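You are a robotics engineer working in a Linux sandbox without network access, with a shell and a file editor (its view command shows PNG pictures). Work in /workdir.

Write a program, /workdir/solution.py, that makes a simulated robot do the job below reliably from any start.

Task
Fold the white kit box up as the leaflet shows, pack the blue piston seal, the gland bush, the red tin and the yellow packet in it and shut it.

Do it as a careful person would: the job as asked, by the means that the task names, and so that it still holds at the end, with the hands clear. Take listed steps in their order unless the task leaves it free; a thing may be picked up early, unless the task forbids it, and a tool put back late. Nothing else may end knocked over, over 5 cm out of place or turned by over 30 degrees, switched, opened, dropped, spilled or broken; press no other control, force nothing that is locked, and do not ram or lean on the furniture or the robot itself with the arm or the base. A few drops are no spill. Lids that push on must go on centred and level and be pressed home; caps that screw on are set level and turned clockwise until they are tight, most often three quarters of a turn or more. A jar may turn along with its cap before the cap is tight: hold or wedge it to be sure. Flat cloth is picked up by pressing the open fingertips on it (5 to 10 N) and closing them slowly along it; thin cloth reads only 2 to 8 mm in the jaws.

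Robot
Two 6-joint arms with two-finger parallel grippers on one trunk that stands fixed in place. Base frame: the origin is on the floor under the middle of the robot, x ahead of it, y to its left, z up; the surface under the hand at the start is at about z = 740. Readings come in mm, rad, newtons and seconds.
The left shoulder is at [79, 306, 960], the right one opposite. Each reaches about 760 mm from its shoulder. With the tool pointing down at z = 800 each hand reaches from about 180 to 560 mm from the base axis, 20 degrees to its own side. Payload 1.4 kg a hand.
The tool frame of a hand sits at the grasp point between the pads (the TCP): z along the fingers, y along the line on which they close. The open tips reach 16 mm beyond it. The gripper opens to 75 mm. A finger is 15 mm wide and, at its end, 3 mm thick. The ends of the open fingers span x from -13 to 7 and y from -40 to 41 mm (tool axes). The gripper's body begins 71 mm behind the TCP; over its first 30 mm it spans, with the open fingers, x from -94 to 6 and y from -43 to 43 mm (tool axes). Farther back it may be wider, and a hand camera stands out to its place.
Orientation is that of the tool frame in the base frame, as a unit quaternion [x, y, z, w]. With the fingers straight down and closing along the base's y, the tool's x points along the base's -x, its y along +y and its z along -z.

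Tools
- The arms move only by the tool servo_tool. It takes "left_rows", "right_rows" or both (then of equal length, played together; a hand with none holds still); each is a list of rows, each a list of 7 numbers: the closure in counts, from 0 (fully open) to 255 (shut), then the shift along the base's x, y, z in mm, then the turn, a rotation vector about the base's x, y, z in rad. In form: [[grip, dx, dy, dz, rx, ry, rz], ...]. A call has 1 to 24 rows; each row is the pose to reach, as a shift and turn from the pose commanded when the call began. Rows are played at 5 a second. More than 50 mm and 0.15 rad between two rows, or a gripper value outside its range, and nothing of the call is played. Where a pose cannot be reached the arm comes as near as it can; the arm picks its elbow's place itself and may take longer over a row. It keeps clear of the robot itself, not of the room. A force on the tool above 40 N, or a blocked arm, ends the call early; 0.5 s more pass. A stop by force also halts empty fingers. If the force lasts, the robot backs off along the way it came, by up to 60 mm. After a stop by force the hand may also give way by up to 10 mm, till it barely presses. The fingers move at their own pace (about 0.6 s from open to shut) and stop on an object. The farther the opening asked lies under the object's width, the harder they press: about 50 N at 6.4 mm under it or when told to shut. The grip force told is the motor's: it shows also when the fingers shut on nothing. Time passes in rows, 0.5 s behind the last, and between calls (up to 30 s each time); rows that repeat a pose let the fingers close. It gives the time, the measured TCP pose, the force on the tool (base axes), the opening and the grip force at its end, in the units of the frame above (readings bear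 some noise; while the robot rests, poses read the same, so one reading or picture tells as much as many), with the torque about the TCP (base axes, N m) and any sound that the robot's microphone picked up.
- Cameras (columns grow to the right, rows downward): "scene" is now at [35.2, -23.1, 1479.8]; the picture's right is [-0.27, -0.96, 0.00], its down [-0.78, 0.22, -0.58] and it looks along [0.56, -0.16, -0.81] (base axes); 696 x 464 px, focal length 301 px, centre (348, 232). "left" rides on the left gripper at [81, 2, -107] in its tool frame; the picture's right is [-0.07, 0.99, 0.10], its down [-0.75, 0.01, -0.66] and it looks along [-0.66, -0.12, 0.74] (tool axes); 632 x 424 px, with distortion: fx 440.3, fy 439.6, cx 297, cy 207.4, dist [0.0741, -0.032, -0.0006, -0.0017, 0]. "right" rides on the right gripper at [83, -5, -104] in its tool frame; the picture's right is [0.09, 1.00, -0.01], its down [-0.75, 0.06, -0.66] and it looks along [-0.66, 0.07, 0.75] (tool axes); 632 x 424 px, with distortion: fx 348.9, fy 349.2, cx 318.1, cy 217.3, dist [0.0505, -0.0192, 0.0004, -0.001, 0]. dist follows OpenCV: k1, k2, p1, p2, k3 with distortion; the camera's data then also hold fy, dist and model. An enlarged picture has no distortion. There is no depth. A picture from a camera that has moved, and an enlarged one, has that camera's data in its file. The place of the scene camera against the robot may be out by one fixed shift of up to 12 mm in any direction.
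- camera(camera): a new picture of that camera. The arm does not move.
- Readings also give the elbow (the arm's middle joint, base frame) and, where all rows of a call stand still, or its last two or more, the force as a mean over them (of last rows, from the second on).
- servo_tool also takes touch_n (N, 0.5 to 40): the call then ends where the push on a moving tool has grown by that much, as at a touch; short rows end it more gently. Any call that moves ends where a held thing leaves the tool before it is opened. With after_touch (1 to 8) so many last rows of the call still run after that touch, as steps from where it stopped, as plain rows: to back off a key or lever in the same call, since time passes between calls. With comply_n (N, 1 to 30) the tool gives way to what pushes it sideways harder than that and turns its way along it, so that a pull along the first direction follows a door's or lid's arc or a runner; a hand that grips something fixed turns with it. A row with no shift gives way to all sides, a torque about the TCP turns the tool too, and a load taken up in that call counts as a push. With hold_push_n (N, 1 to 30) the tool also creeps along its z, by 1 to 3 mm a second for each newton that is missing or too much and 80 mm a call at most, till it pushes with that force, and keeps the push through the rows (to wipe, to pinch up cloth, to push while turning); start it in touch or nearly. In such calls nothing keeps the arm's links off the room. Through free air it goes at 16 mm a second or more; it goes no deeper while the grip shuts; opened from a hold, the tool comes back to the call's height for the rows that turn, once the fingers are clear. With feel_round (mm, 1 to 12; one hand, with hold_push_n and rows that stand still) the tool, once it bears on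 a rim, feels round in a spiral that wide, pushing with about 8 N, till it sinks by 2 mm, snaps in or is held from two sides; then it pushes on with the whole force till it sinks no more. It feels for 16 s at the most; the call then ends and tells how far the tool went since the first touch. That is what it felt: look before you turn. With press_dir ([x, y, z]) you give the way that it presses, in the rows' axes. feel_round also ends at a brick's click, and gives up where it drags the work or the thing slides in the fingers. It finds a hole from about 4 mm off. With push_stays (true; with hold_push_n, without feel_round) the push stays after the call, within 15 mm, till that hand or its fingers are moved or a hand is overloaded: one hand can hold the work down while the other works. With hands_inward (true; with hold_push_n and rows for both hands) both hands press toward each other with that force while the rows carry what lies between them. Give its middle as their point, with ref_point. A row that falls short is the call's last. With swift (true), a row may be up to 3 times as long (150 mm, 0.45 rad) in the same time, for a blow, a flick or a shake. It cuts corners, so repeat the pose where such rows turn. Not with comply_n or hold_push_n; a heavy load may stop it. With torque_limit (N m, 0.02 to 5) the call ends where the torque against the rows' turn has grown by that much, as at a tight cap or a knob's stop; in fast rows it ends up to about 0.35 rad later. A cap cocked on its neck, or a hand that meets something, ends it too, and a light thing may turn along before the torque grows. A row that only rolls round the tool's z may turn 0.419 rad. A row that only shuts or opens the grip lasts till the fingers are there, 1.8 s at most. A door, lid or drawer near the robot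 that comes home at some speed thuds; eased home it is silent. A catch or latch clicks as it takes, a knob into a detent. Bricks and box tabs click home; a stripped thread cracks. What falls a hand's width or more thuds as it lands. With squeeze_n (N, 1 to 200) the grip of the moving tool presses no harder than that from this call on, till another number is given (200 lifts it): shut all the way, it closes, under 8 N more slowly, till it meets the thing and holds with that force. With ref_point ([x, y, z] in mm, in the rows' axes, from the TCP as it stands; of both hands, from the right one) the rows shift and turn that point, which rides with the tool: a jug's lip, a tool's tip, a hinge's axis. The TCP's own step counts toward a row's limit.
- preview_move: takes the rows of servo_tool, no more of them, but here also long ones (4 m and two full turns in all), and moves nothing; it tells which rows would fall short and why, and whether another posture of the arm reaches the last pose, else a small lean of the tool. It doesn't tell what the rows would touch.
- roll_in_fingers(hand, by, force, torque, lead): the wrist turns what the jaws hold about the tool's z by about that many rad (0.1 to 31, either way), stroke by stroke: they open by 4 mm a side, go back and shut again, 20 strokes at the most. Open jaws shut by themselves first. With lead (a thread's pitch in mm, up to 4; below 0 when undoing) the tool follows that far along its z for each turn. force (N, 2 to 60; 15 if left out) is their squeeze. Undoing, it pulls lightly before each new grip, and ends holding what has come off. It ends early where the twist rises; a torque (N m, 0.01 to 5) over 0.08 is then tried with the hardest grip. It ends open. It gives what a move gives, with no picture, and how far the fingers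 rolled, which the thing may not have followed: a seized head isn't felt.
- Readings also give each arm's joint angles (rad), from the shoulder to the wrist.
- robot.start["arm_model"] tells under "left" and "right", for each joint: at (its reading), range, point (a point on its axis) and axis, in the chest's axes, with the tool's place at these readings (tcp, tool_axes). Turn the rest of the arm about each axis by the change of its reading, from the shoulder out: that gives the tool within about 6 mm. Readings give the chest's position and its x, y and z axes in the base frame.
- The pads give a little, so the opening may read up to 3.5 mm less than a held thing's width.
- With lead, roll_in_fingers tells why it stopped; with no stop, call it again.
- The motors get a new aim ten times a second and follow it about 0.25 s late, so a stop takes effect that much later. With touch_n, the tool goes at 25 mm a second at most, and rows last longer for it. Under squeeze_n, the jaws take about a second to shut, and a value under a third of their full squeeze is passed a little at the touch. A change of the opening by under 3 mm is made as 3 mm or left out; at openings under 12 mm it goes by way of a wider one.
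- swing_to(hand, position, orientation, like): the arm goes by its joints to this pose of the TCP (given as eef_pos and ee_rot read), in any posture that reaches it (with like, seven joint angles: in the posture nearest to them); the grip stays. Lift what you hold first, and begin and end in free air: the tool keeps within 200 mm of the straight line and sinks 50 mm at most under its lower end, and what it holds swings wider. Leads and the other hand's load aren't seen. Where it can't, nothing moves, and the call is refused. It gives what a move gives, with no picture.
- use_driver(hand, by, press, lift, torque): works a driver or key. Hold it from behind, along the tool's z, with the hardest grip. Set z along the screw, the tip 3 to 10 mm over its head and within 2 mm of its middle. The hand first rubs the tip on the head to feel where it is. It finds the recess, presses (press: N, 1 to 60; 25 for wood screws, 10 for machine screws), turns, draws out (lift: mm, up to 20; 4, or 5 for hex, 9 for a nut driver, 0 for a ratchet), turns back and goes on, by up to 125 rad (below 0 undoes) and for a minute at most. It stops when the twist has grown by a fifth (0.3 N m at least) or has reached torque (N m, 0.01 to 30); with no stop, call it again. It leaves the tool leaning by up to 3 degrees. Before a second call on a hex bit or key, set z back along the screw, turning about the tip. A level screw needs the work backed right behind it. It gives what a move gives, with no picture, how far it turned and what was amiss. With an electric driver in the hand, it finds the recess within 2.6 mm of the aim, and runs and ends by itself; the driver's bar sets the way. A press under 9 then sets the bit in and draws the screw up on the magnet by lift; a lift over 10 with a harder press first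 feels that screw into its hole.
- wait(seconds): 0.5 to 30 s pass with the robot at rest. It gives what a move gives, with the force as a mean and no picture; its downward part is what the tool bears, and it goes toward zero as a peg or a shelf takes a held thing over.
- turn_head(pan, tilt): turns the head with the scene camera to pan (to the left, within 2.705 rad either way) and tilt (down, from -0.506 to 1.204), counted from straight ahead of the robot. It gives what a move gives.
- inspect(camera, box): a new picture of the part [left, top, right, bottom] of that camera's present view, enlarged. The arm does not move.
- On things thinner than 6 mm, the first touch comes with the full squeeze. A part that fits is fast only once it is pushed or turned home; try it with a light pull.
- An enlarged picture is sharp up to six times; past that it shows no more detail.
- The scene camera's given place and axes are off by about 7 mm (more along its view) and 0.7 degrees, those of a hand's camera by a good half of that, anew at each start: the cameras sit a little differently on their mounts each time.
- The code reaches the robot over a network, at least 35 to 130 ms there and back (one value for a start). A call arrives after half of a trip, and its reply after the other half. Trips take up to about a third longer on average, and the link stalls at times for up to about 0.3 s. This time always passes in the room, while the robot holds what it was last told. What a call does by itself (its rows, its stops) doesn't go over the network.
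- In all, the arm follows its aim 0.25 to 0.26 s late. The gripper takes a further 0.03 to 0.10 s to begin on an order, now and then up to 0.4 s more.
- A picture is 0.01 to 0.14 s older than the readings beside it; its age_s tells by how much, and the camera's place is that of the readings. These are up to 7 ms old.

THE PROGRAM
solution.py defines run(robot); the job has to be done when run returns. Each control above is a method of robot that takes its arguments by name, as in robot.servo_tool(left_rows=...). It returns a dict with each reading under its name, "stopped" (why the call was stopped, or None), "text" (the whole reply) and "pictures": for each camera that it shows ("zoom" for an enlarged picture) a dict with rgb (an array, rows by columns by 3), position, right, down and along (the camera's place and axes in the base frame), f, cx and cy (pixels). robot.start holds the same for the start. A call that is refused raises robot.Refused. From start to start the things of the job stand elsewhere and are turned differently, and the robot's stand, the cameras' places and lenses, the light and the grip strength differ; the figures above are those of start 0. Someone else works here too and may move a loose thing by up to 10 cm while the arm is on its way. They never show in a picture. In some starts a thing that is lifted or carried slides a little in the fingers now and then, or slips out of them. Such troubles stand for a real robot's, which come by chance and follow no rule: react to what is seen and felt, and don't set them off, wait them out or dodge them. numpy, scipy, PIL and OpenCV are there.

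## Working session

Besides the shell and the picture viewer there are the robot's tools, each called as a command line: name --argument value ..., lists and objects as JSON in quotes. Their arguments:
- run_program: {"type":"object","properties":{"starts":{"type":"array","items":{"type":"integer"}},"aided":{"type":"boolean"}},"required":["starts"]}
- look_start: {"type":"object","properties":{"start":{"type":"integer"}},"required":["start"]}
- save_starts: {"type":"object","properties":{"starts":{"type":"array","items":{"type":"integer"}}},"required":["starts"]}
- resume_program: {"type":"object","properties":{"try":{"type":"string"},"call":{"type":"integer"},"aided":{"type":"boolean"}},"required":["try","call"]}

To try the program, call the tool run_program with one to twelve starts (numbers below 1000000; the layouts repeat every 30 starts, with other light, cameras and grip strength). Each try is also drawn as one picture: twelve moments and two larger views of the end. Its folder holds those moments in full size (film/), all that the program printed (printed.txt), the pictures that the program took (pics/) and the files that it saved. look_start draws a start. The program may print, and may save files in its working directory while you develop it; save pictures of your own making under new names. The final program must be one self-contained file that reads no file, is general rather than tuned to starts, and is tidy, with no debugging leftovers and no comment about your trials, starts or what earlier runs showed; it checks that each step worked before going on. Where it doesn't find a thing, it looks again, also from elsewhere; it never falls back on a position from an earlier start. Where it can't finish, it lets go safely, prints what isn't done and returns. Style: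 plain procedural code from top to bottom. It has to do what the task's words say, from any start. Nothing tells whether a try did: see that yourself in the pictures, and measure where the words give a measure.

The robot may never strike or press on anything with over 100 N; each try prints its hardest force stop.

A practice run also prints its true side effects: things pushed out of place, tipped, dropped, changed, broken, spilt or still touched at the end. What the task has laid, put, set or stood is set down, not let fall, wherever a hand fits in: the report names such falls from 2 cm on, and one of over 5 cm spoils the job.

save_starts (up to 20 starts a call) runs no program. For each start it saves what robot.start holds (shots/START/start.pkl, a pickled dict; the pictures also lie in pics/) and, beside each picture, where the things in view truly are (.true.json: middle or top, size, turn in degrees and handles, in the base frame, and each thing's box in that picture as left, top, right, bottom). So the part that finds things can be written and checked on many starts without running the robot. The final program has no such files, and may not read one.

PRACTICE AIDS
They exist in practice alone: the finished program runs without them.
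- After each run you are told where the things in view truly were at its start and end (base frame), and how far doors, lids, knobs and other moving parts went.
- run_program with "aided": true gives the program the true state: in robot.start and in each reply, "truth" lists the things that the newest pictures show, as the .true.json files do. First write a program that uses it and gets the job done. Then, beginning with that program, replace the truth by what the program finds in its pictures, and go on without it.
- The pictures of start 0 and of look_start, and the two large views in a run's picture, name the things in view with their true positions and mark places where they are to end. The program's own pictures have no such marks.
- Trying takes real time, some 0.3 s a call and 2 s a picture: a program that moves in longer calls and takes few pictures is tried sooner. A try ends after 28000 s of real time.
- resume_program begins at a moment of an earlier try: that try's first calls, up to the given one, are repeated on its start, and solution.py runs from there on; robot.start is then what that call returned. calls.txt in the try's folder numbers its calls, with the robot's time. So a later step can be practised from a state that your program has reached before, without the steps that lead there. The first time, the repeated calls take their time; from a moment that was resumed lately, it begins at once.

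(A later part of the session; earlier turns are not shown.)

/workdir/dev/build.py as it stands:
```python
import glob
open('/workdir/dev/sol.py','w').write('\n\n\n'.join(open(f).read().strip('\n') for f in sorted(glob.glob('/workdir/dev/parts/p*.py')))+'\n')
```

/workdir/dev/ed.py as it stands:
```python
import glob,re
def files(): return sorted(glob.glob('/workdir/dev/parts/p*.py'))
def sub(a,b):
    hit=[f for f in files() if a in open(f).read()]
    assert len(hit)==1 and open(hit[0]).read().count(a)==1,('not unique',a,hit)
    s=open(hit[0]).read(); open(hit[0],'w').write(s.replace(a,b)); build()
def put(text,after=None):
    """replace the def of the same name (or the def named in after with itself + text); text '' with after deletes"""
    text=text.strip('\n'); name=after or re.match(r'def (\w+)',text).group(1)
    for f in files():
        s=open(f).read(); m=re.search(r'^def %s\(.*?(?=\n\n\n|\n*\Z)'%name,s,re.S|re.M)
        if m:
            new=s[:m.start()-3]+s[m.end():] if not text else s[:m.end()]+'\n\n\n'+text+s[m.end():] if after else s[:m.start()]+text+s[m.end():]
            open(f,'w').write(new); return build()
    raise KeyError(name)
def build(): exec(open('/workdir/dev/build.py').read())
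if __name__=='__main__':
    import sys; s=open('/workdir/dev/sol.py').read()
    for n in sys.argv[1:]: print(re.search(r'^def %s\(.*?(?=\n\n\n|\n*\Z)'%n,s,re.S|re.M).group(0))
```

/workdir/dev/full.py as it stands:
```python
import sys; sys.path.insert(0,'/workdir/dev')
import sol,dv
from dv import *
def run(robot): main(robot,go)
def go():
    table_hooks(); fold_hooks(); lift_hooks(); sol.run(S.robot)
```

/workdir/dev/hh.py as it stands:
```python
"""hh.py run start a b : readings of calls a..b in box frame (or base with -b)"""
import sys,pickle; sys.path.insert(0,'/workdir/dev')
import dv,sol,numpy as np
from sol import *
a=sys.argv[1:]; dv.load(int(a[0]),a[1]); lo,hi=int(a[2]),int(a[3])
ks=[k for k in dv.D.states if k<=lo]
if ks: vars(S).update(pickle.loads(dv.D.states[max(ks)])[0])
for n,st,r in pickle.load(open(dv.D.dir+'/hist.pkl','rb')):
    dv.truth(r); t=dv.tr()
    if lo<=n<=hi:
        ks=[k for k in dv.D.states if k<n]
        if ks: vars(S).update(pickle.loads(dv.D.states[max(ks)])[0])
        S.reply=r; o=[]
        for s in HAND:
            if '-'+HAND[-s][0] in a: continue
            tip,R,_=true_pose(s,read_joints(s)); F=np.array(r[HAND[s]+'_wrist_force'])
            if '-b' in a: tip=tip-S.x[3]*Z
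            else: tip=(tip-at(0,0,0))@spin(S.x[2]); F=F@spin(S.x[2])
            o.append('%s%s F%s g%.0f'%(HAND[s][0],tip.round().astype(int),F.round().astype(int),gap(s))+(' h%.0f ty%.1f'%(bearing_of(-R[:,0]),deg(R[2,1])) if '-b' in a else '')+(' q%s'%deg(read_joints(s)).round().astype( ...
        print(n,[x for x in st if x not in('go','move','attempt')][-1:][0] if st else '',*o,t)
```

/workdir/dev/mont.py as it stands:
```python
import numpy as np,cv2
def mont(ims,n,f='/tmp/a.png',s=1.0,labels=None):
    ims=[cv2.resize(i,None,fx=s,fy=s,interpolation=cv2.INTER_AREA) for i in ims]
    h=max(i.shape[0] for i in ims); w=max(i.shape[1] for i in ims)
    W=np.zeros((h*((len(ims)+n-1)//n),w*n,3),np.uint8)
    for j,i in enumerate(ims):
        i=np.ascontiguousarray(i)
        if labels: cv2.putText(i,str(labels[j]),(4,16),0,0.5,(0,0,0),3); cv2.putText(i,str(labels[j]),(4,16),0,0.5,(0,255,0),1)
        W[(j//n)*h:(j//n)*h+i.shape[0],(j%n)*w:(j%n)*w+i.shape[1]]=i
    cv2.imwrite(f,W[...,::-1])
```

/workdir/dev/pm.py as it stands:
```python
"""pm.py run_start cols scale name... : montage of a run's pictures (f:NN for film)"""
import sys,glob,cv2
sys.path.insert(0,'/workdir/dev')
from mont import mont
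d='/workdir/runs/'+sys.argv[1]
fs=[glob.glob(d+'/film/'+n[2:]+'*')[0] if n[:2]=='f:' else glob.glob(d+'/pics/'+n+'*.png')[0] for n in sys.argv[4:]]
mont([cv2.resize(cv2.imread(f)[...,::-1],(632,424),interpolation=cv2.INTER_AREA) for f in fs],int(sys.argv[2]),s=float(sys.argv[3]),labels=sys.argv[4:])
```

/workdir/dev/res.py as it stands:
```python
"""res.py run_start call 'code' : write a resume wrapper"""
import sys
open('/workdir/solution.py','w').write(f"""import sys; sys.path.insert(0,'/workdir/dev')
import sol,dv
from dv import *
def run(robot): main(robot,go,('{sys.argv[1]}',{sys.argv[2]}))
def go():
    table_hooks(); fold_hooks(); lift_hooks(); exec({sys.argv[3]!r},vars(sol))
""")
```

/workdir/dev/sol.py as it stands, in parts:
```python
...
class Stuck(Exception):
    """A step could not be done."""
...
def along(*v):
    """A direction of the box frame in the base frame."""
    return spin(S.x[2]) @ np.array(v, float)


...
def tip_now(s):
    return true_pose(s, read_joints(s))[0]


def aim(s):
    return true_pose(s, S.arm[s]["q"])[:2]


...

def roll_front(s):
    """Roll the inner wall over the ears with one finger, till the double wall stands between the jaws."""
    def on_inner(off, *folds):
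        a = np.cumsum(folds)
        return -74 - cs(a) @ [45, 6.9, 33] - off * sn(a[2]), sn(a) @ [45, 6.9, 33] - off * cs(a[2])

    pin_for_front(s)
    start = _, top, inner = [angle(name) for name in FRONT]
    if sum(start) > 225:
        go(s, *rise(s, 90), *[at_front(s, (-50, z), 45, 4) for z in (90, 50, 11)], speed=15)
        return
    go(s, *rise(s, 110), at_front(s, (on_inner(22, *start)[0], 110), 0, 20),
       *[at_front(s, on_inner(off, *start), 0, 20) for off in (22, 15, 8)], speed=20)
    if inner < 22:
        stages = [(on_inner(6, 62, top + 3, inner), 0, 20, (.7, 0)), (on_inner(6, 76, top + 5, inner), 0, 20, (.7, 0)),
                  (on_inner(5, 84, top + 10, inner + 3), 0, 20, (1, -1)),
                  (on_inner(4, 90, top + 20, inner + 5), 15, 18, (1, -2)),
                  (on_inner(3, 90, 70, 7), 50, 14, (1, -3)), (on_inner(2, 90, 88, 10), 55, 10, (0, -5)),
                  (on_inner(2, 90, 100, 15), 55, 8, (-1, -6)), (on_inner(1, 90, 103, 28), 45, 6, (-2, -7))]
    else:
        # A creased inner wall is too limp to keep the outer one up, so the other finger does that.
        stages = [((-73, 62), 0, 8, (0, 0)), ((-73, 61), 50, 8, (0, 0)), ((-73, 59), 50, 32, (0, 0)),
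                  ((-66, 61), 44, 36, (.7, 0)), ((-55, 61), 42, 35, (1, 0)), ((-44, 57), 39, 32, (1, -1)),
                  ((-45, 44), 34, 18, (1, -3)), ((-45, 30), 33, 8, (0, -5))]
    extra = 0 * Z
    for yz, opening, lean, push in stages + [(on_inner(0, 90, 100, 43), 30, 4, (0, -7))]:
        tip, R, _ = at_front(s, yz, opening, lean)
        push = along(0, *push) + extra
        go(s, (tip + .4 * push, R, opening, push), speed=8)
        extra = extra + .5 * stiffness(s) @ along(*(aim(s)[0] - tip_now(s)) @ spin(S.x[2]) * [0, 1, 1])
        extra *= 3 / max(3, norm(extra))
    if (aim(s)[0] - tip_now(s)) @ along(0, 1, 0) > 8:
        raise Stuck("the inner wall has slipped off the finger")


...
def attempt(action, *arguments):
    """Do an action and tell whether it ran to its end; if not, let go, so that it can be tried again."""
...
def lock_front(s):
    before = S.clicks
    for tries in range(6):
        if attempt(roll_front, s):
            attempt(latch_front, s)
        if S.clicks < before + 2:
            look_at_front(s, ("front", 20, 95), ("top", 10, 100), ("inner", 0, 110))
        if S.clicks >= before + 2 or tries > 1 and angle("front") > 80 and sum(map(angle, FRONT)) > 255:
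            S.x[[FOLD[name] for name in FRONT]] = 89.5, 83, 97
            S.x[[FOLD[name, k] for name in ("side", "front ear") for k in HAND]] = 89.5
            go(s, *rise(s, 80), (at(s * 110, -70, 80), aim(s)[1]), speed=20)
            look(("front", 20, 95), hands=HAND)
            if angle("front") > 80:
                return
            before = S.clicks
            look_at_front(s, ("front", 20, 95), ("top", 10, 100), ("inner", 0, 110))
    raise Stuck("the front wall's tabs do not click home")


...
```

```bash
cd /workdir && python3 dev/pm.py 102_start109 4 0.7 369_ 370_ 405_ 406_ 424_ 425_ 462_ 463_ 502_ 503_ 565_ 566_; python3 dev/ed.py look crease_top lift_front; grep -v preview runs/102_start109/calls.txt | awk '$1>310 && $1<480{printf "%s:%d:%s ",$1,$2,substr($4,1,3)}'
```

```text
def look(*changed, hands=()):
    """See how the box lies now, and tell whether the hands could stay where they were for that.

    For each fold that may have moved much, changed holds its name and its lowest and highest angle.
    """
    rocks = {S.x[ROCK], .88 * S.x[ROCK]}
    if fit_box(changed, hands, rocks, 24, 12, 4) or fit_box(changed, hands, rocks, 128, 32, 8):
        return True
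    let_go()
    clear_view(-1, 1)
    if not fit_box(changed, (), {k * angle("back") * (angle("back") > 10) for k in (0, .88, 1)}, 160, 48, 8):
        raise Stuck("the box is not to be seen")
    return False
def crease_top(s):
    """Straddle the raised front panels and press the lowest one down, so that the other finger bends the upper ones."""
    def pose(front, off, opening, lean, force=0):
        R = tool([-s * .3, sn(lean), -cs(lean)], [s, 0, 0])
        tip = at(s * 45, -77 - 34 * cs(front), 34 * sn(front) + off) + s * R[:, 1] * opening / 2
        return tip, R, opening, -force * Z

    pin_for_front(s)
    front = angle("front")
    width = 60 * cs(front + 15)
    go(s, *rise(s, 95), pose(front, 70, 65, 15), pose(front, 25, 65, 15), pose(front, 6, 60, 15), speed=20)
    settle(s)
    go(s, pose(front, 4, 60, 15), *[pose(front, 4, width, 15)] * 2)
    go(s, *[pose(front * (1 - u), 3, width - 3 * u, 15 * (1 - u), 8 + 14 * u) for u in (.2, .4, .6, .8, 1, 1, 1)],
       speed=6)
    go(s, pose(10, 5, width, 5), *[pose(10, 8, 60, 10)] * 2, pose(10, 70, 60, 10), ramp=8)
def lift_front(s, inward):
    """Lift the front panels by their edge and swing them upright, so that they spring back half way."""
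    pin(-s, -s * 10, 20, 25, out=37, ahead=-2, turn=27, brace=(0, -3))
    fold = lift_edge(s, (s * 14, -74, 0), (0, -1, 0), 93.5, (s, 0, 0), angle("front"), inward, lean=9)
    if fold:
        go(s, *[(at(s * 14, -52 - 92 * cs(a), 92 * sn(a) - 2), tool([-s * sn(a / 4), sn(9), -1], [s, 0, 0]), 44,
                 2 * along(0, sn(a), cs(a)) + 4 * along(0, cs(a), -sn(a))) for a in np.linspace(fold, 92, 6)], speed=12)
    tip, R = tip_now(s) if fold else aim(s)[0], aim(s)[1]
    go(s, (tip + along(0, -5, 5), R), (tip + along(0, -20, 25), R), speed=15, ramp=6)
311:265:cam 313:270:ser 315:273:ser 316:273:ins 318:277:ser 320:279:ser 322:283:ser 324:285:ser 326:288:ser 328:291:ser 330:296:ser 332:297:ser 334:301:ser 335:301:ins 336:301:cam 338:308:ser 339:308:ins 341:312:ser 343:314:ser 345:316:ser 347:317:ser 349:317:ser 351:318:ser 353:319:ser 355:320:ser 357:321:ser 359:322:ser 361:323:ser 363:323:ser 365:324:ser 367:326:ser 369:328:ser 370:328:ins 371:328:cam 373:334:ser 374:334:ins 376:338:ser 378:340:ser 380:341:ser 382:345:ser 384:347:ser 386:349:ser 387:350:swi 388:350:ins 389:350:cam 391:354:ser 393:356:ser 395:358:ser 397:359:ser 399:360:ser 401:361:ser 403:363:ser 405:364:ser 407:365:ser 409:366:ser 411:368:ser 413:370:ser 415:372:ser 416:372:swi 418:375:ser 420:376:ser 421:377:swi 423:379:ser 424:379:ins 425:379:cam 427:384:ser 428:384:ins 430:387:ser 432:389:ser 434:390:ser 436:391:ser 438:393:ser 440:394:ser 442:395:ser 444:396:ser 446:398:ser 448:399:ser 450:401:ser 452:403:ser 454:404:ser 455:405:swi 457:407:ser 459:409:ser 460:409:swi 462:411:ser 463:411:ins 464:411:cam 465:413:ins 466:413:cam 468:417:ser 470:418:ser 471:419:swi 473:421:ser 475:422:ser 476:423:swi 478:427:ser 
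```

View /tmp/a.png

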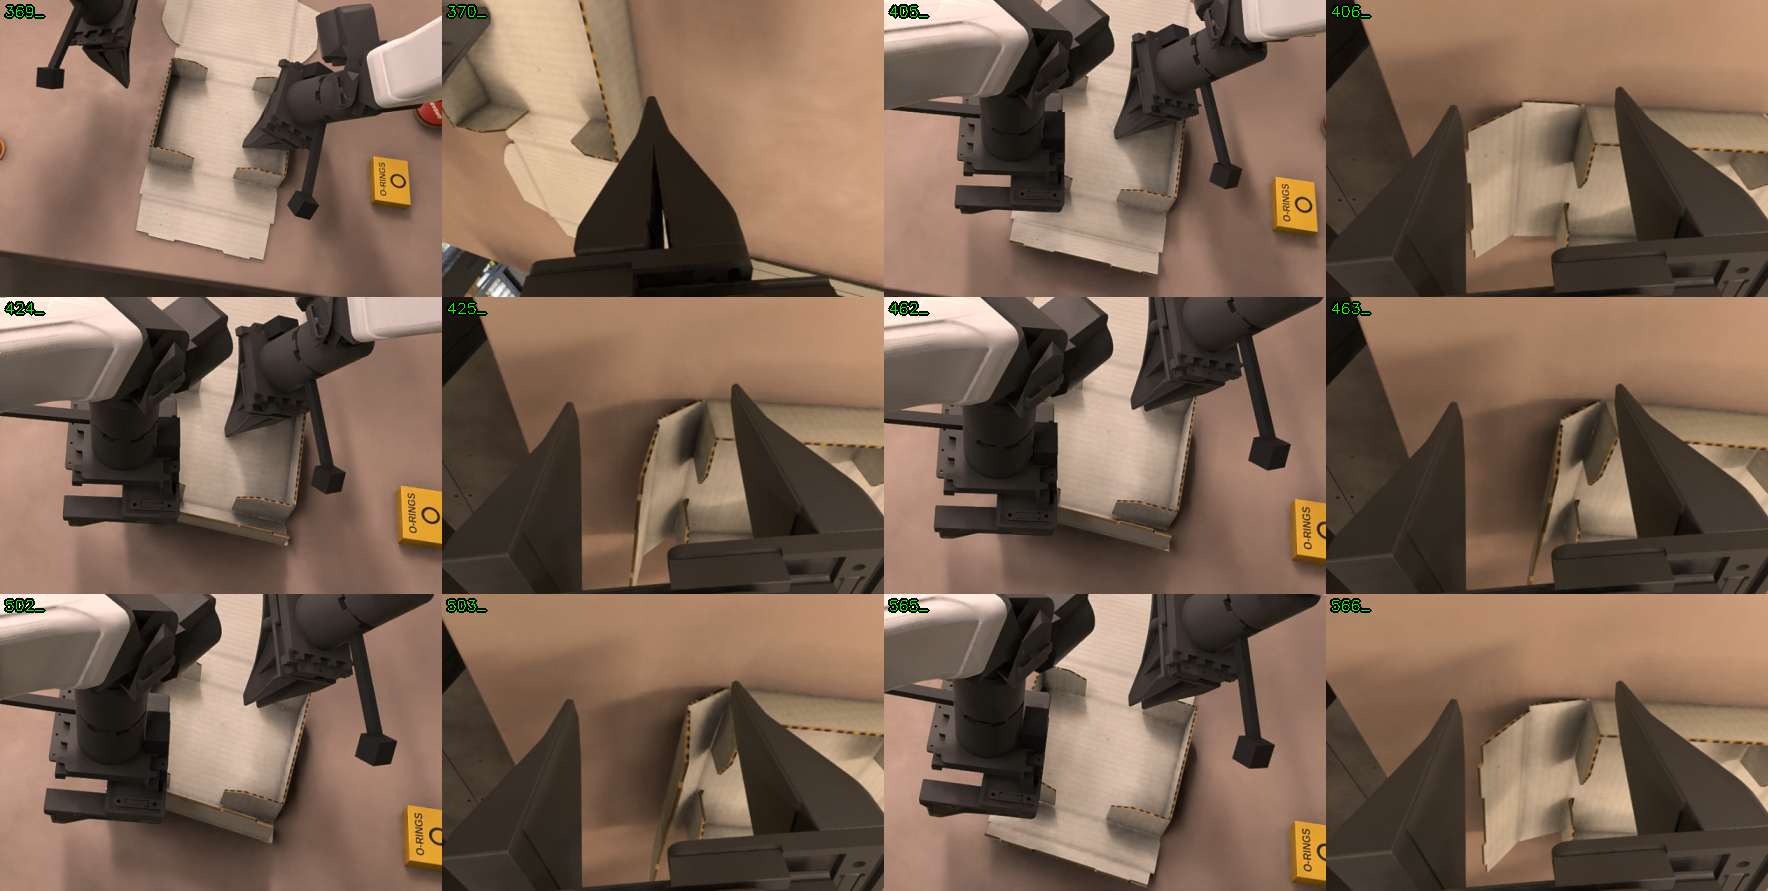

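```bash
cd /workdir && cp dev/full.py solution.py
```

```text
(no output)
```

run_program --starts '[109,101]' --aided true

```text
start 109: the program ran to its end; ended at 792 s after 860 calls; force stops 0; side effects: none; picture: runs/103_start109/film.png
truly, at the start (base frame, mm): white kit box middle [507.0, -129.0, 746.0], turned -120.0 degrees; blue piston seal middle [487.0, 108.0, 752.0], turned -118.0 degrees; white kit box inside top [508.0, -130.0, 747.0], turned -120.0 degrees; gland bush middle [387.0, 191.0, 753.0], turned 19.0 degrees; red tin middle [445.0, -426.0, 753.0], turned 14.0 degrees; yellow packet middle [306.0, -287.0, 753.0], turned 54.0 degrees; white kit box inner wall middle [379.0, -54.0, 746.0], turned to 0.0 degrees (shut 90.0, open 0.0); white kit box wall top middle [401.0, -67.0, 746.0], turned to -0.0 degrees (shut 90.0, open 0.0); white kit box right front ear middle [366.0, -173.0, 746.0], turned to -0.0 degrees (shut 90.0, open 0.0); white kit box front wall middle [423.0, -80.0, 746.0], turned to -0.0 degrees (shut 90.0, open 0.0); white kit box right side middle [452.0, -223.0, 746.0], turned to 0.0 degrees (shut 90.0, open 0.0); white kit box left front ear middle [476.0, 15.0, 746.0], turned to -0.0 degrees (shut 90.0, open 0.0); white kit box right back ear middle [535.0, -272.0, 746.0], turned to 0.0 degrees (shut 90.0, open 0.0); white kit box left side middle [562.0, -35.0, 746.0], turned to 0.0 degrees (shut 90.0, open 0.0); white kit box back wall middle [590.0, -178.0, 746.0], turned to -0.0 degrees (shut 90.0, open 0.0); white kit box right lid wing middle [622.0, -311.0, 746.0], turned to 0.0 degrees (shut 90.0, open 0.0)
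truly, at the end (base frame, mm): white kit box middle [327.0, -73.0, 746.0], turned -85.0 degrees; white kit box inside top [329.0, -73.0, 747.0], turned -85.0 degrees; white kit box right side middle [334.0, -159.0, 768.0], turned to 89.8 degrees (shut 90.0, open 0.0); white kit box right lid wing middle [339.0, -153.0, 770.0], turned to 93.0 degrees (shut 90.0, open 0.0)
truly, parts that move: white kit box inner wall turns from 90 (shut) to 0 (open) degrees: 0 at the start, -7.1 to 108.9 on the way, 94.4 at the end; white kit box wall top turns from 90 (shut) to 0 (open) degrees: -0 at the start, -0.2 to 97.6 on the way, 84.6 at the end; white kit box right front ear turns from 90 (shut) to 0 (open) degrees: -0 at the start, -78.9 to 172 on the way, 89.6 at the end; white kit box front wall turns from 90 (shut) to 0 (open) degrees: -0 at the start, -0 to 90.5 on the way, 89.4 at the end; white kit box right side turns from 90 (shut) to 0 (open) degrees: 0 at the start, 0 to 161.3 on the way, 89.8 at the end; white kit box left front ear turns from 90 (shut) to 0 (open) degrees: -0 at the start, -78.9 to 172 on the way, 89.6 at the end; white kit box right back ear turns from 90 (shut) to 0 (open) degrees: 0 at the start, -78.9 to 172 on the way, 89.4 at the end; white kit box left side turns from 90 (shut) to 0 (open) degrees: 0 at the start, 0 to 161.4 on the way, 90.9 at the end

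start 101: the program ran to its end; ended at 848 s after 881 calls; force stops 0; side effects: none; picture: runs/103_start101/film.png
truly, at the start (base frame, mm): white kit box middle [448.0, -66.0, 750.0], turned -123.0 degrees; blue piston seal middle [576.0, 135.0, 756.0], turned -129.0 degrees; white kit box inside top [449.0, -67.0, 752.0], turned -123.0 degrees; gland bush middle [542.0, 288.0, 758.0], turned 174.0 degrees; red tin middle [295.0, -173.0, 758.0], turned -42.0 degrees; yellow packet middle [344.0, -364.0, 757.0], turned -32.0 degrees; white kit box right side middle [389.0, -158.0, 750.0], turned to 0.0 degrees (shut 90.0, open 0.0); white kit box right front ear middle [306.0, -105.0, 750.0], turned to -0.0 degrees (shut 90.0, open 0.0); white kit box right back ear middle [470.0, -210.0, 750.0], turned to 0.0 degrees (shut 90.0, open 0.0); white kit box front wall middle [366.0, -14.0, 750.0], turned to -0.0 degrees (shut 90.0, open 0.0); white kit box wall top middle [345.0, 0.0, 750.0], turned to -0.0 degrees (shut 90.0, open 0.0); white kit box back wall middle [529.0, -118.0, 750.0], turned to -0.0 degrees (shut 90.0, open 0.0); white kit box right lid wing middle [556.0, -253.0, 750.0], turned to 0.0 degrees (shut 90.0, open 0.0); white kit box inner wall middle [323.0, 13.0, 750.0], turned to 0.0 degrees (shut 90.0, open 0.0); white kit box lid middle [607.0, -168.0, 750.0], turned to 0.0 degrees (shut 90.0, open 0.0); white kit box left side middle [507.0, 26.0, 750.0], turned to 0.0 degrees (shut 90.0, open 0.0)
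truly, at the end (base frame, mm): white kit box middle [340.0, -59.0, 750.0], turned -93.0 degrees; white kit box inside top [341.0, -59.0, 752.0], turned -93.0 degrees; white kit box right side middle [335.0, -145.0, 773.0], turned to 91.1 degrees (shut 90.0, open 0.0); white kit box right lid wing middle [340.0, -140.0, 776.0], turned to 93.4 degrees (shut 90.0, open 0.0)
truly, parts that move: white kit box right side turns from 90 (shut) to 0 (open) degrees: 0 at the start, 0 to 160.8 on the way, 91.1 at the end; white kit box right front ear turns from 90 (shut) to 0 (open) degrees: -0 at the start, -78.1 to 172 on the way, 89.6 at the end; white kit box right back ear turns from 90 (shut) to 0 (open) degrees: 0 at the start, -78.1 to 172 on the way, 89.4 at the end; white kit box front wall turns from 90 (shut) to 0 (open) degrees: -0 at the start, -0 to 90.7 on the way, 89.5 at the end; white kit box wall top turns from 90 (shut) to 0 (open) degrees: -0 at the start, -0.3 to 82.3 on the way, 79.3 at the end; white kit box back wall turns from 90 (shut) to 0 (open) degrees: -0 at the start, -1.2 to 90.5 on the way, 90.5 at the end; white kit box right lid wing turns from 90 (shut) to 0 (open) degrees: 0 at the start, 0 to 172 on the way, 93.4 at the end; white kit box inner wall turns from 90 (shut) to 0 (open) degrees: 0 at the start, -5.1 to 132.9 on the way, 99.6 at the end
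```

```bash
cd /workdir && cp dev/sol.py solution.py; python3 dev/lg.py 103 -v
```

```text
== start101 place [430 -130 -102]; pickg41; pickg52; T; D; T; D; ^62; 215:L46; 249:L90 LF-39 LB-39; ^51; 276:R22; 310:R90 RF-39 RB-39; 333:R91 RF90 RB90; 358:L91 LF91 LB90; 
  STOP 377 stopped in row 1 (left hand): the arm was blocked; the commanded pose is now the measured one
 ; lift_front:; 391:F1 T0; ^4; 418:F0 T31/7 I0/26; 433:F45 T24/9 I0/13; 453 roll_front t419 [423 -122 -102 0] F89 T20 I129; 455lt; clickclick; 483:F89; 489 tip_box t459 [352 -65 -89 14] T81 I99; 501 raise_lid t475 [356 -65 -89 0] T80 B89 Lid8 RW3; 519 twist_wings t503 [348 -63 -92 0] B37 Lid0 LW57 RW55; 522:B37 LW57 RW55; 539 twist_flap t534 [348 -63 -92 0] Lid4 Fl62; 541:B38 Fl64/?; 549:B34 rock34; 577:LW95 rock34; 588:B34 rock34; 618:RF83/90 RW94 rock34; 633:B35/?; pickg52; pickg35; pickg41; pickg38; 824:B36; 874 shut_lid t837 [340 -59 -93 0] B90 Lid95 Fl85; 
  PRINT The box is folded, packed and shut.
 ; 881 end real1010 t848 [340 -59 -93 0]
== start109 place [420 -130 -102]; pickg44; pickg50; T; D; ^26; 187:L7; ^38; 201:L16; 237:L90 LF-39 LB-39; ^40; 264:R15; 296:R89 RF-39 RB-39; 319:R90 RF90 RB90; 344:L91 LF90 LB90; ^6; 373:F1 T0; ^22; 397:F7 T35; 412:F41 T33; 432 roll_front t380 [420 -128 -103 0] F88 T97 I57; 436lt; clickclick; 462:F89; 468 tip_box t417 [348 -67 -89 14] T86 I95; 478 raise_lid t432 [354 -66 -89 0] B88 Lid9 RW4; 496 twist_wings t460 [342 -75 -85 0] B34 Lid0 LW53 RW58; 499:B34 LW53 RW58; 516 twist_flap t491 [343 -76 -85 0] B38 Lid4 Fl62; 518:B38 Fl64/?; 526:B33 rock33; 554:LW96 rock33; 565:B33 rock33; 593:RW93 rock33; 608:B34/?; pickg50; pickg36; pickg46; pickg44; 803:B35; 853 shut_lid t782 [327 -73 -85 0] B88 Lid95 Fl84; 
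  PRINT The box is folded, packed and shut.
 ; 860 end real968 t792 [327 -73 -85 0]
```

```bash
cd /workdir && cat > dev/peek.py <<'EOF'
def run(robot):
    for r in (robot.start, robot.camera(camera="left"), robot.inspect(camera="scene", box=[280, 170, 520, 330]), robot.camera(camera="right")):
        print([(t["name"][14:], round(t["now"])) for t in r.get("truth", []) if "now" in t and ("wall" in t["name"] or "front" in t["name"])])
    r = robot.start
    print(r["left_eef_pos"], r["left_wrist_force"], r["left_finger_gap"], [(t["centre"], t.get("turn")) for t in r["truth"] if t["name"] == "white kit box"])
EOF
grep -n "truth" dev/dv.py | head -5 | cut -c1-250; python3 dev/hh.py 103 109 412 434; python3 dev/hh.py 103 101 360 380
```

```text
1:"""dev wrapper: logging, truth, state dumps"""
11:def truth(r):
12:    for t in r.get('truth',[]): k=t['name'].replace('white kit box','').strip(); D.T[k]=t; D.fresh[k]=D.n
19:            D.n+=1; r=getattr(s.r,name)(**k); truth(r)
60:    truth(robot.start)
414 roll_front l[ -46 -127   64] F[-1 -2  1] g0 r[ 9 21 -2] F[ 0  2 26] g0 [422, -128, -103, 0] 
416 roll_front l[-46 -95  78] F[-1 -2  0] g0 r[ 9 21 -2] F[ 1  1 27] g0 [422, -128, -103, 0] F60 T36
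418 roll_front l[-45 -75  82] F[ 0 -3  0] g0 r[ 9 21 -2] F[ 1  2 27] g0 [422, -128, -103, 0] F70 T42 I2
420 roll_front l[-46 -55  77] F[ 0 -3  0] g0 r[ 9 21 -2] F[ 0  2 26] g0 [422, -128, -103, 0] F81 T49 I4
422 roll_front l[-46 -45  66] F[-1 -3  2] g15 r[ 9 21 -2] F[ 0  2 27] g0 [422, -128, -103, 0] F90 T58 I6
424 roll_front l[-46 -50  55] F[-1 -2  3] g50 r[ 9 21 -2] F[ 1  3 26] g0 [422, -128, -103, 0] T68 I8
426 roll_front l[-46 -58  35] F[-2 -2  4] g55 r[ 9 21 -2] F[ 0  2 26] g0 [422, -128, -103, 0] RF89 F84 T94 I14
428 roll_front l[-47 -63  23] F[-1  0  4] g55 r[ 9 21 -2] F[ 0  1 26] g0 [422, -128, -103, 0] T86 I41
430 roll_front l[-47 -76   7] F[-1  0  2] g45 r[ 9 20 -2] F[ 1  2 27] g0 [421, -128, -103, 0] F89 T98 I60
432 roll_front l[-49 -63   7] F[-1 -1  2] g30 r[ 9 20 -2] F[ 0  2 26] g0 [420, -128, -103, 0] I57
434 latch_front l[-48 -64   7] F[-1 -3  2] g24 r[ 9 20 -2] F[ 0  2 26] g0 [420, -128, -103, 0] T96 I63
360 hold l[-135    0   73] F[ 0 -1 -2] g0 r[13 10 -1] F[-1  3 25] g0 [425, -121, -102, 0] 
363 lift_edge l[ -24 -145   76] F[ 3  3 -1] g41 r[13 10 -1] F[-1  3 25] g0 [425, -121, -102, 0] 
365 lift_edge l[ -17 -156    5] F[-3 -4  6] g44 r[13 10 -2] F[-2  5 25] g0 [425, -121, -102, 0] 
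367 lift_edge l[ -16 -140    6] F[ -3 -12   3] g46 r[13 10 -2] F[-1  3 24] g0 [425, -121, -102, 0] 
369 lift_edge l[ -16 -139    7] F[ -3 -15   0] g46 r[13 10 -2] F[-1  5 24] g0 [425, -121, -103, 0] 
371 lift_edge l[ -16 -139   10] F[ -1 -12  -1] g46 r[13 11 -2] F[-1  4 24] g0 [425, -121, -103, 0] 
373 lift_edge l[ -16 -138   13] F[  0 -13   0] g46 r[13 11 -2] F[-1  4 24] g0 [425, -121, -103, 0] F2
375 lift_edge l[ -16 -137   22] F[ -2 -12   0] g46 r[13 11 -2] F[-1  4 26] g0 [426, -121, -103, 0] T6 I5
377 lift_edge l[ -8 -97  49] F[-1 -1  0] g44 r[ 8 16  7] F[0 0 1] g0 [426, -121, -103, 0] F1 T0 I0
379 let_go l[ -19 -116   77] F[3 2 0] g58 r[ 9 16  6] F[-1 -1  1] g0 [426, -121, -103, 0] 
```

```bash
cd /workdir/dev && cat > /tmp/e1.py <<'EOF'
from ed import *
sub('def roll_front(s):','def roll_front(s, again):')
sub('''    if inner < 22:
''','''    if not again:
''')
sub('''        # A creased inner wall is too limp to keep the outer one up, so the other finger does that.
''','''        # Once rolled, the creases are too limp to keep the outer wall up, so the other finger does that.
''')
sub('''((-45, 44), 34, 18, (1, -3)), ((-45, 30), 33, 8, (0, -5))]''','''((-44, 46), 35, 18, (1, -4)), ((-43, 38), 35, 10, (1, -9)), ((-44, 30), 34, 8, (0, -8))]''')
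sub('''    if (aim(s)[0] - tip_now(s)) @ along(0, 1, 0) > 8:
        raise Stuck("the inner wall has slipped off the finger")
''','')
sub('''        if attempt(roll_front, s):
''','''        if attempt(roll_front, s, tries > 0) and (aim(s)[0] - tip_now(s)) @ along(0, 1, 0) < 8:
''')
EOF
PYTHONPATH=. python3 /tmp/e1.py; cd ..; python3 dev/res.py 103_start109 412 '
_rf=roll_front
def roll_front(s,again):
    if again: return _rf(s,again)
    pin_for_front(s)
    go(s,*rise(s,110),at_front(s,(-150,110),0,20),*[at_front(s,p,0,20) for p in [(-145,64),(-127,64),(-95,78),(-75,82),(-55,77),(-42,66),(-38,50),(-40,38),(-55,32),(-60,28),(-60,28),(-60,60)]],speed=10)
    raise Stuck("test")
lock_front(-1)'; awk 'length>120' dev/sol.py
```

```text
(no output)
```

resume_program --try "103_start109" --call 412 --aided true

```text
start 109: the program ran to its end; ended at 639 s after 255 calls; force stops 0; side effects: none; picture: runs/104_start109/film.png
truly, at the start (base frame, mm): white kit box middle [507.0, -129.0, 746.0], turned -120.0 degrees; blue piston seal middle [487.0, 108.0, 752.0], turned -118.0 degrees; white kit box inside top [508.0, -130.0, 747.0], turned -120.0 degrees; gland bush middle [387.0, 191.0, 753.0], turned 19.0 degrees; red tin middle [445.0, -426.0, 753.0], turned 14.0 degrees; yellow packet middle [306.0, -287.0, 753.0], turned 54.0 degrees; white kit box inner wall middle [379.0, -54.0, 746.0], turned to 0.0 degrees (shut 90.0, open 0.0); white kit box wall top middle [401.0, -67.0, 746.0], turned to -0.0 degrees (shut 90.0, open 0.0); white kit box right front ear middle [366.0, -173.0, 746.0], turned to -0.0 degrees (shut 90.0, open 0.0); white kit box front wall middle [423.0, -80.0, 746.0], turned to -0.0 degrees (shut 90.0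, open 0.0); white kit box right side middle [452.0, -223.0, 746.0], turned to 0.0 degrees (shut 90.0, open 0.0); white kit box left front ear middle [476.0, 15.0, 746.0], turned to -0.0 degrees (shut 90.0, open 0.0); white kit box right back ear middle [535.0, -272.0, 746.0], turned to 0.0 degrees (shut 90.0, open 0.0); white kit box left side middle [562.0, -35.0, 746.0], turned to 0.0 degrees (shut 90.0, open 0.0); white kit box back wall middle [590.0, -178.0, 746.0], turned to -0.0 degrees (shut 90.0, open 0.0); white kit box right lid wing middle [622.0, -311.0, 746.0], turned to 0.0 degrees (shut 90.0, open 0.0)
truly, at the end (base frame, mm): white kit box middle [416.0, -119.0, 746.0], turned -98.0 degrees; blue piston seal middle [357.0, 315.0, 752.0], turned -91.0 degrees; white kit box inside top [418.0, -119.0, 747.0], turned -98.0 degrees; gland bush middle [387.0, 191.0, 753.0], turned 19.0 degrees; red tin middle [445.0, -426.0, 753.0], turned 14.0 degrees; yellow packet middle [343.0, -342.0, 753.0], turned -9.0 degrees; white kit box right side middle [404.0, -205.0, 768.0], turned to 89.6 degrees (shut 90.0, open 0.0); white kit box right front ear middle [337.0, -166.0, 768.0], turned to 87.4 degrees (shut 90.0, open 0.0)
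truly, parts that move: white kit box inner wall turns from 90 (shut) to 0 (open) degrees: 0 at the start, -7.1 to 15 on the way, -0.8 at the end; white kit box wall top turns from 90 (shut) to 0 (open) degrees: -0 at the start, -0.2 to 73.4 on the way, 36.1 at the end; white kit box right front ear turns from 90 (shut) to 0 (open) degrees: -0 at the start, -78.9 to 172 on the way, 87.4 at the end; white kit box front wall turns from 90 (shut) to 0 (open) degrees: -0 at the start, -0 to 85.1 on the way, 13 at the end; white kit box right side turns from 90 (shut) to 0 (open) degrees: 0 at the start, 0 to 161.3 on the way, 89.6 at the end; white kit box left front ear turns from 90 (shut) to 0 (open) degrees: -0 at the start, -78.9 to 172 on the way, 88.6 at the end; white kit box right back ear turns from 90 (shut) to 0 (open) degrees: 0 at the start, -78.9 to 172 on the way, 89.3 at the end; white kit box left side turns from 90 (shut) to 0 (open) degrees: 0 at the start, 0 to 161.4 on the way, 86.5 at the end
```

```bash
cd /workdir && cat runs/104_start109/log.txt; python3 dev/hh.py 104 109 0 480 | cut -c1-130
```

```text
PRINT roll_front: test
449 look t403 0.70 [-3.2 -0.6 -0.1] F37/47 T99/47 I74/1
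452 look t412 0.72 [-2.1 -1.5  0.1] F35/47 T98/47 I73/1
476 roll_front t436 [425, -129, -104, 0] L86 R90 LF82 RF90 LB90 RB89 T36 | l e[ -9 -12  -9] F[ 0  1 -3] g29
499 look t458 0.76 [-2.6 -0.4 -0.1] LF91/82 F78/16 T55/36 I105/-1
502 look t467 0.68 [-2.5 -0.9 -0.1] LF90/82 F80/16 T56/36 I106/-1
508 roll_front t479 [425, -128, -104, 0] F10 | l e[-2 -2  2] F[ 1  1 -1] g45
534 look t504 0.67 [-2.8 -0.7 -0. ] F88/15 T11/36 I57/-1
538 look t510 0.54 [-3.5 -0.1 -0.2] F87/15 T11/36 I57/-1
560 roll_front t527 [420, -121, -100, 0] LF88 F0 | l e[-14 -16  -9] F[ 1  1 -3] g30
583 look t549 0.81 [-3.2 -0.6  0.2] F78/14 T53/36 I108/-1
586 look t557 0.74 [-2.5 -0.9  0.2] F80/14 T54/36
592 roll_front t570 [419, -122, -100, 0] F9 | l e[-2 -2  2] F[ 0  0 -1] g45
618 look t594 0.66 [-2.3 -0.3 -0.2] F85/13 T16/36 I60/-1
622 look t600 0.60 [-2.5 -0.  -0.2] F86/13 T16/36 I60/-1
644 roll_front t617 [416, -119, -98, 0] RF87 F0 | l e[-17 -15  -9] F[ 1  1 -4] g29
667 look t639 0.79 [-2.6 -0.5 -0.1] F79/13 T53/36 I108/-1
STUCK the front wall's tabs do not click home ['<module>', 'lock_front']
667 end real355 t639 [416, -119, -98, 0] F13
414 lock_front l[-46 -95  72] F[ 0 -2  0] g0 r[19 28 -2] F[ 0  2 27] g0 [422, -128, -103, 0] L91 R90 LF90 RF90 LB90 RB89 F50 T35
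416 lock_front l[-41 -43  63] F[ 0 -1 -1] g0 r[19 28 -2] F[ 0  1 27] g0 [422, -128, -103, 0] F78 T73 I5
418 let_go l[-41 -43  63] F[-1  0  0] g0 r[16 34  5] F[3 0 5] g0 [422, -128, -103, 0] 
420 let_go l[-57 -62  92] F[ 3  1 -1] g14 r[16 34  5] F[ 1 -1  3] g0 [422, -128, -103, 0] F56 T53 I1
422 let_go l[-57 -62  92] F[2 1 0] g14 r[16 34  5] F[1 0 4] g0 [422, -128, -103, 0] 
423 let_go l[-57 -62  92] F[0 0 0] g14 r[16 34  5] F[1 0 4] g0 [422, -128, -103, 0] 
425 let_go l[-57 -62  92] F[1 0 0] g14 r[32 29 39] F[-1  2 -1] g14 [424, -129, -104, 0] F54
427 let_go l[-57 -62  92] F[ 1  2 -1] g14 r[33 30 90] F[-2  1 -1] g14 [425, -129, -104, 0] 
428 let_go l[-57 -62  92] F[ 2  2 -1] g14 r[34 31 90] F[ 0 -1 -1] g14 [425, -129, -104, 0] 
430 look_at_front l[-137  -96   81] F[-1 -2  0] g75 r[34 31 90] F[-1  0 -1] g14 [425, -129, -104, 0] F47 T47
436 let_go l[-137  -96  120] F[ 0 -1  0] g75 r[34 31 90] F[ 0  0 -1] g14 [425, -129, -104, 0] 
438 let_go l[-137  -96  120] F[ 0 -1 -2] g75 r[34 31 90] F[ 0 -1 -1] g14 [425, -129, -104, 0] 
439 let_go l[-136  -94  122] F[-1 -1  0] g75 r[34 31 90] F[ 0  1 -1] g14 [425, -129, -104, 0] 
441 let_go l[-136  -94  122] F[ 0  0 -1] g75 r[ 56  27 125] F[-1  0 -2] g28 [425, -129, -104, 0] 
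443 let_go l[-136  -94  122] F[ 0  0 -1] g75 r[ 56  27 125] F[ 0 -1 -1] g28 [425, -129, -104, 0] 
444 let_go l[-136  -94  122] F[1 0 0] g75 r[ 56  27 125] F[ 1 -1 -1] g28 [425, -129, -104, 0] 
446 clear_view l[-469 -227  207] F[ 1 -1 -1] g75 r[314 -88 205] F[-1 -1 -1] g28 [425, -129, -104, 0] 
448 clear_view l[-606 -282  218] F[ 2 -2 -1] g75 r[ 423 -134  219] F[-3 -2 -2] g28 [425, -129, -104, 0] 
451 hold l[-581 -354  218] F[ 2 -1  0] g75 r[ 9 22 -2] F[ 2  2 25] g0 [425, -129, -104, 0] 
454 roll_front l[-270 -190  155] F[1 0 0] g32 r[ 9 20 -2] F[ 2  3 26] g0 [425, -129, -104, 0] 
456 roll_front l[-41 -61  35] F[0 1 2] g0 r[ 9 20 -2] F[ 2  3 26] g0 [425, -129, -104, 0] LF88 F41
458 roll_front l[-45 -73  61] F[-2 -3 -2] g0 r[ 9 20 -2] F[ 1  3 26] g0 [425, -129, -104, 0] L86 LF82
460 roll_front l[-47 -94  57] F[ 1  3 -1] g50 r[ 9 20 -2] F[ 1  2 26] g0 [425, -129, -104, 0] F31 T37 I0
462 roll_front l[-45 -93  49] F[ 3  2 -1] g50 r[ 9 20 -2] F[ 1  3 26] g0 [425, -129, -104, 0] F19 T33
464 roll_front l[-44 -81  51] F[1 0 2] g44 r[ 9 20 -2] F[ 3  1 26] g0 [425, -129, -104, 0] F23
466 roll_front l[-43 -67  52] F[-2 -1  1] g41 r[ 9 20 -2] F[ 2  1 26] g0 [425, -129, -104, 0] F29
468 roll_front l[-46 -62  43] F[-1 -1  1] g38 r[ 9 20 -2] F[ 1  2 26] g0 [425, -129, -104, 0] F32
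470 roll_front l[-53 -72  24] F[-2 -3  1] g35 r[ 9 20 -2] F[ 1  2 26] g0 [425, -129, -104, 0] 
472 roll_front l[-55 -72  17] F[-1 -2  2] g35 r[ 9 20 -2] F[ 0  2 25] g0 [425, -129, -104, 0] F23 T35
474 roll_front l[-54 -73  13] F[-1 -2  3] g35 r[ 9 20 -2] F[ 1  2 25] g0 [425, -129, -104, 0] F17
476 roll_front l[-54 -75   6] F[-1 -3  3] g29 r[ 9 20 -2] F[ 1  3 26] g0 [425, -129, -104, 0] F0
478 look_at_front l[-136 -117   79] F[0 0 0] g75 r[ 8 20 -2] F[ 2  3 26] g0 [425, -129, -104, 0] F16
```

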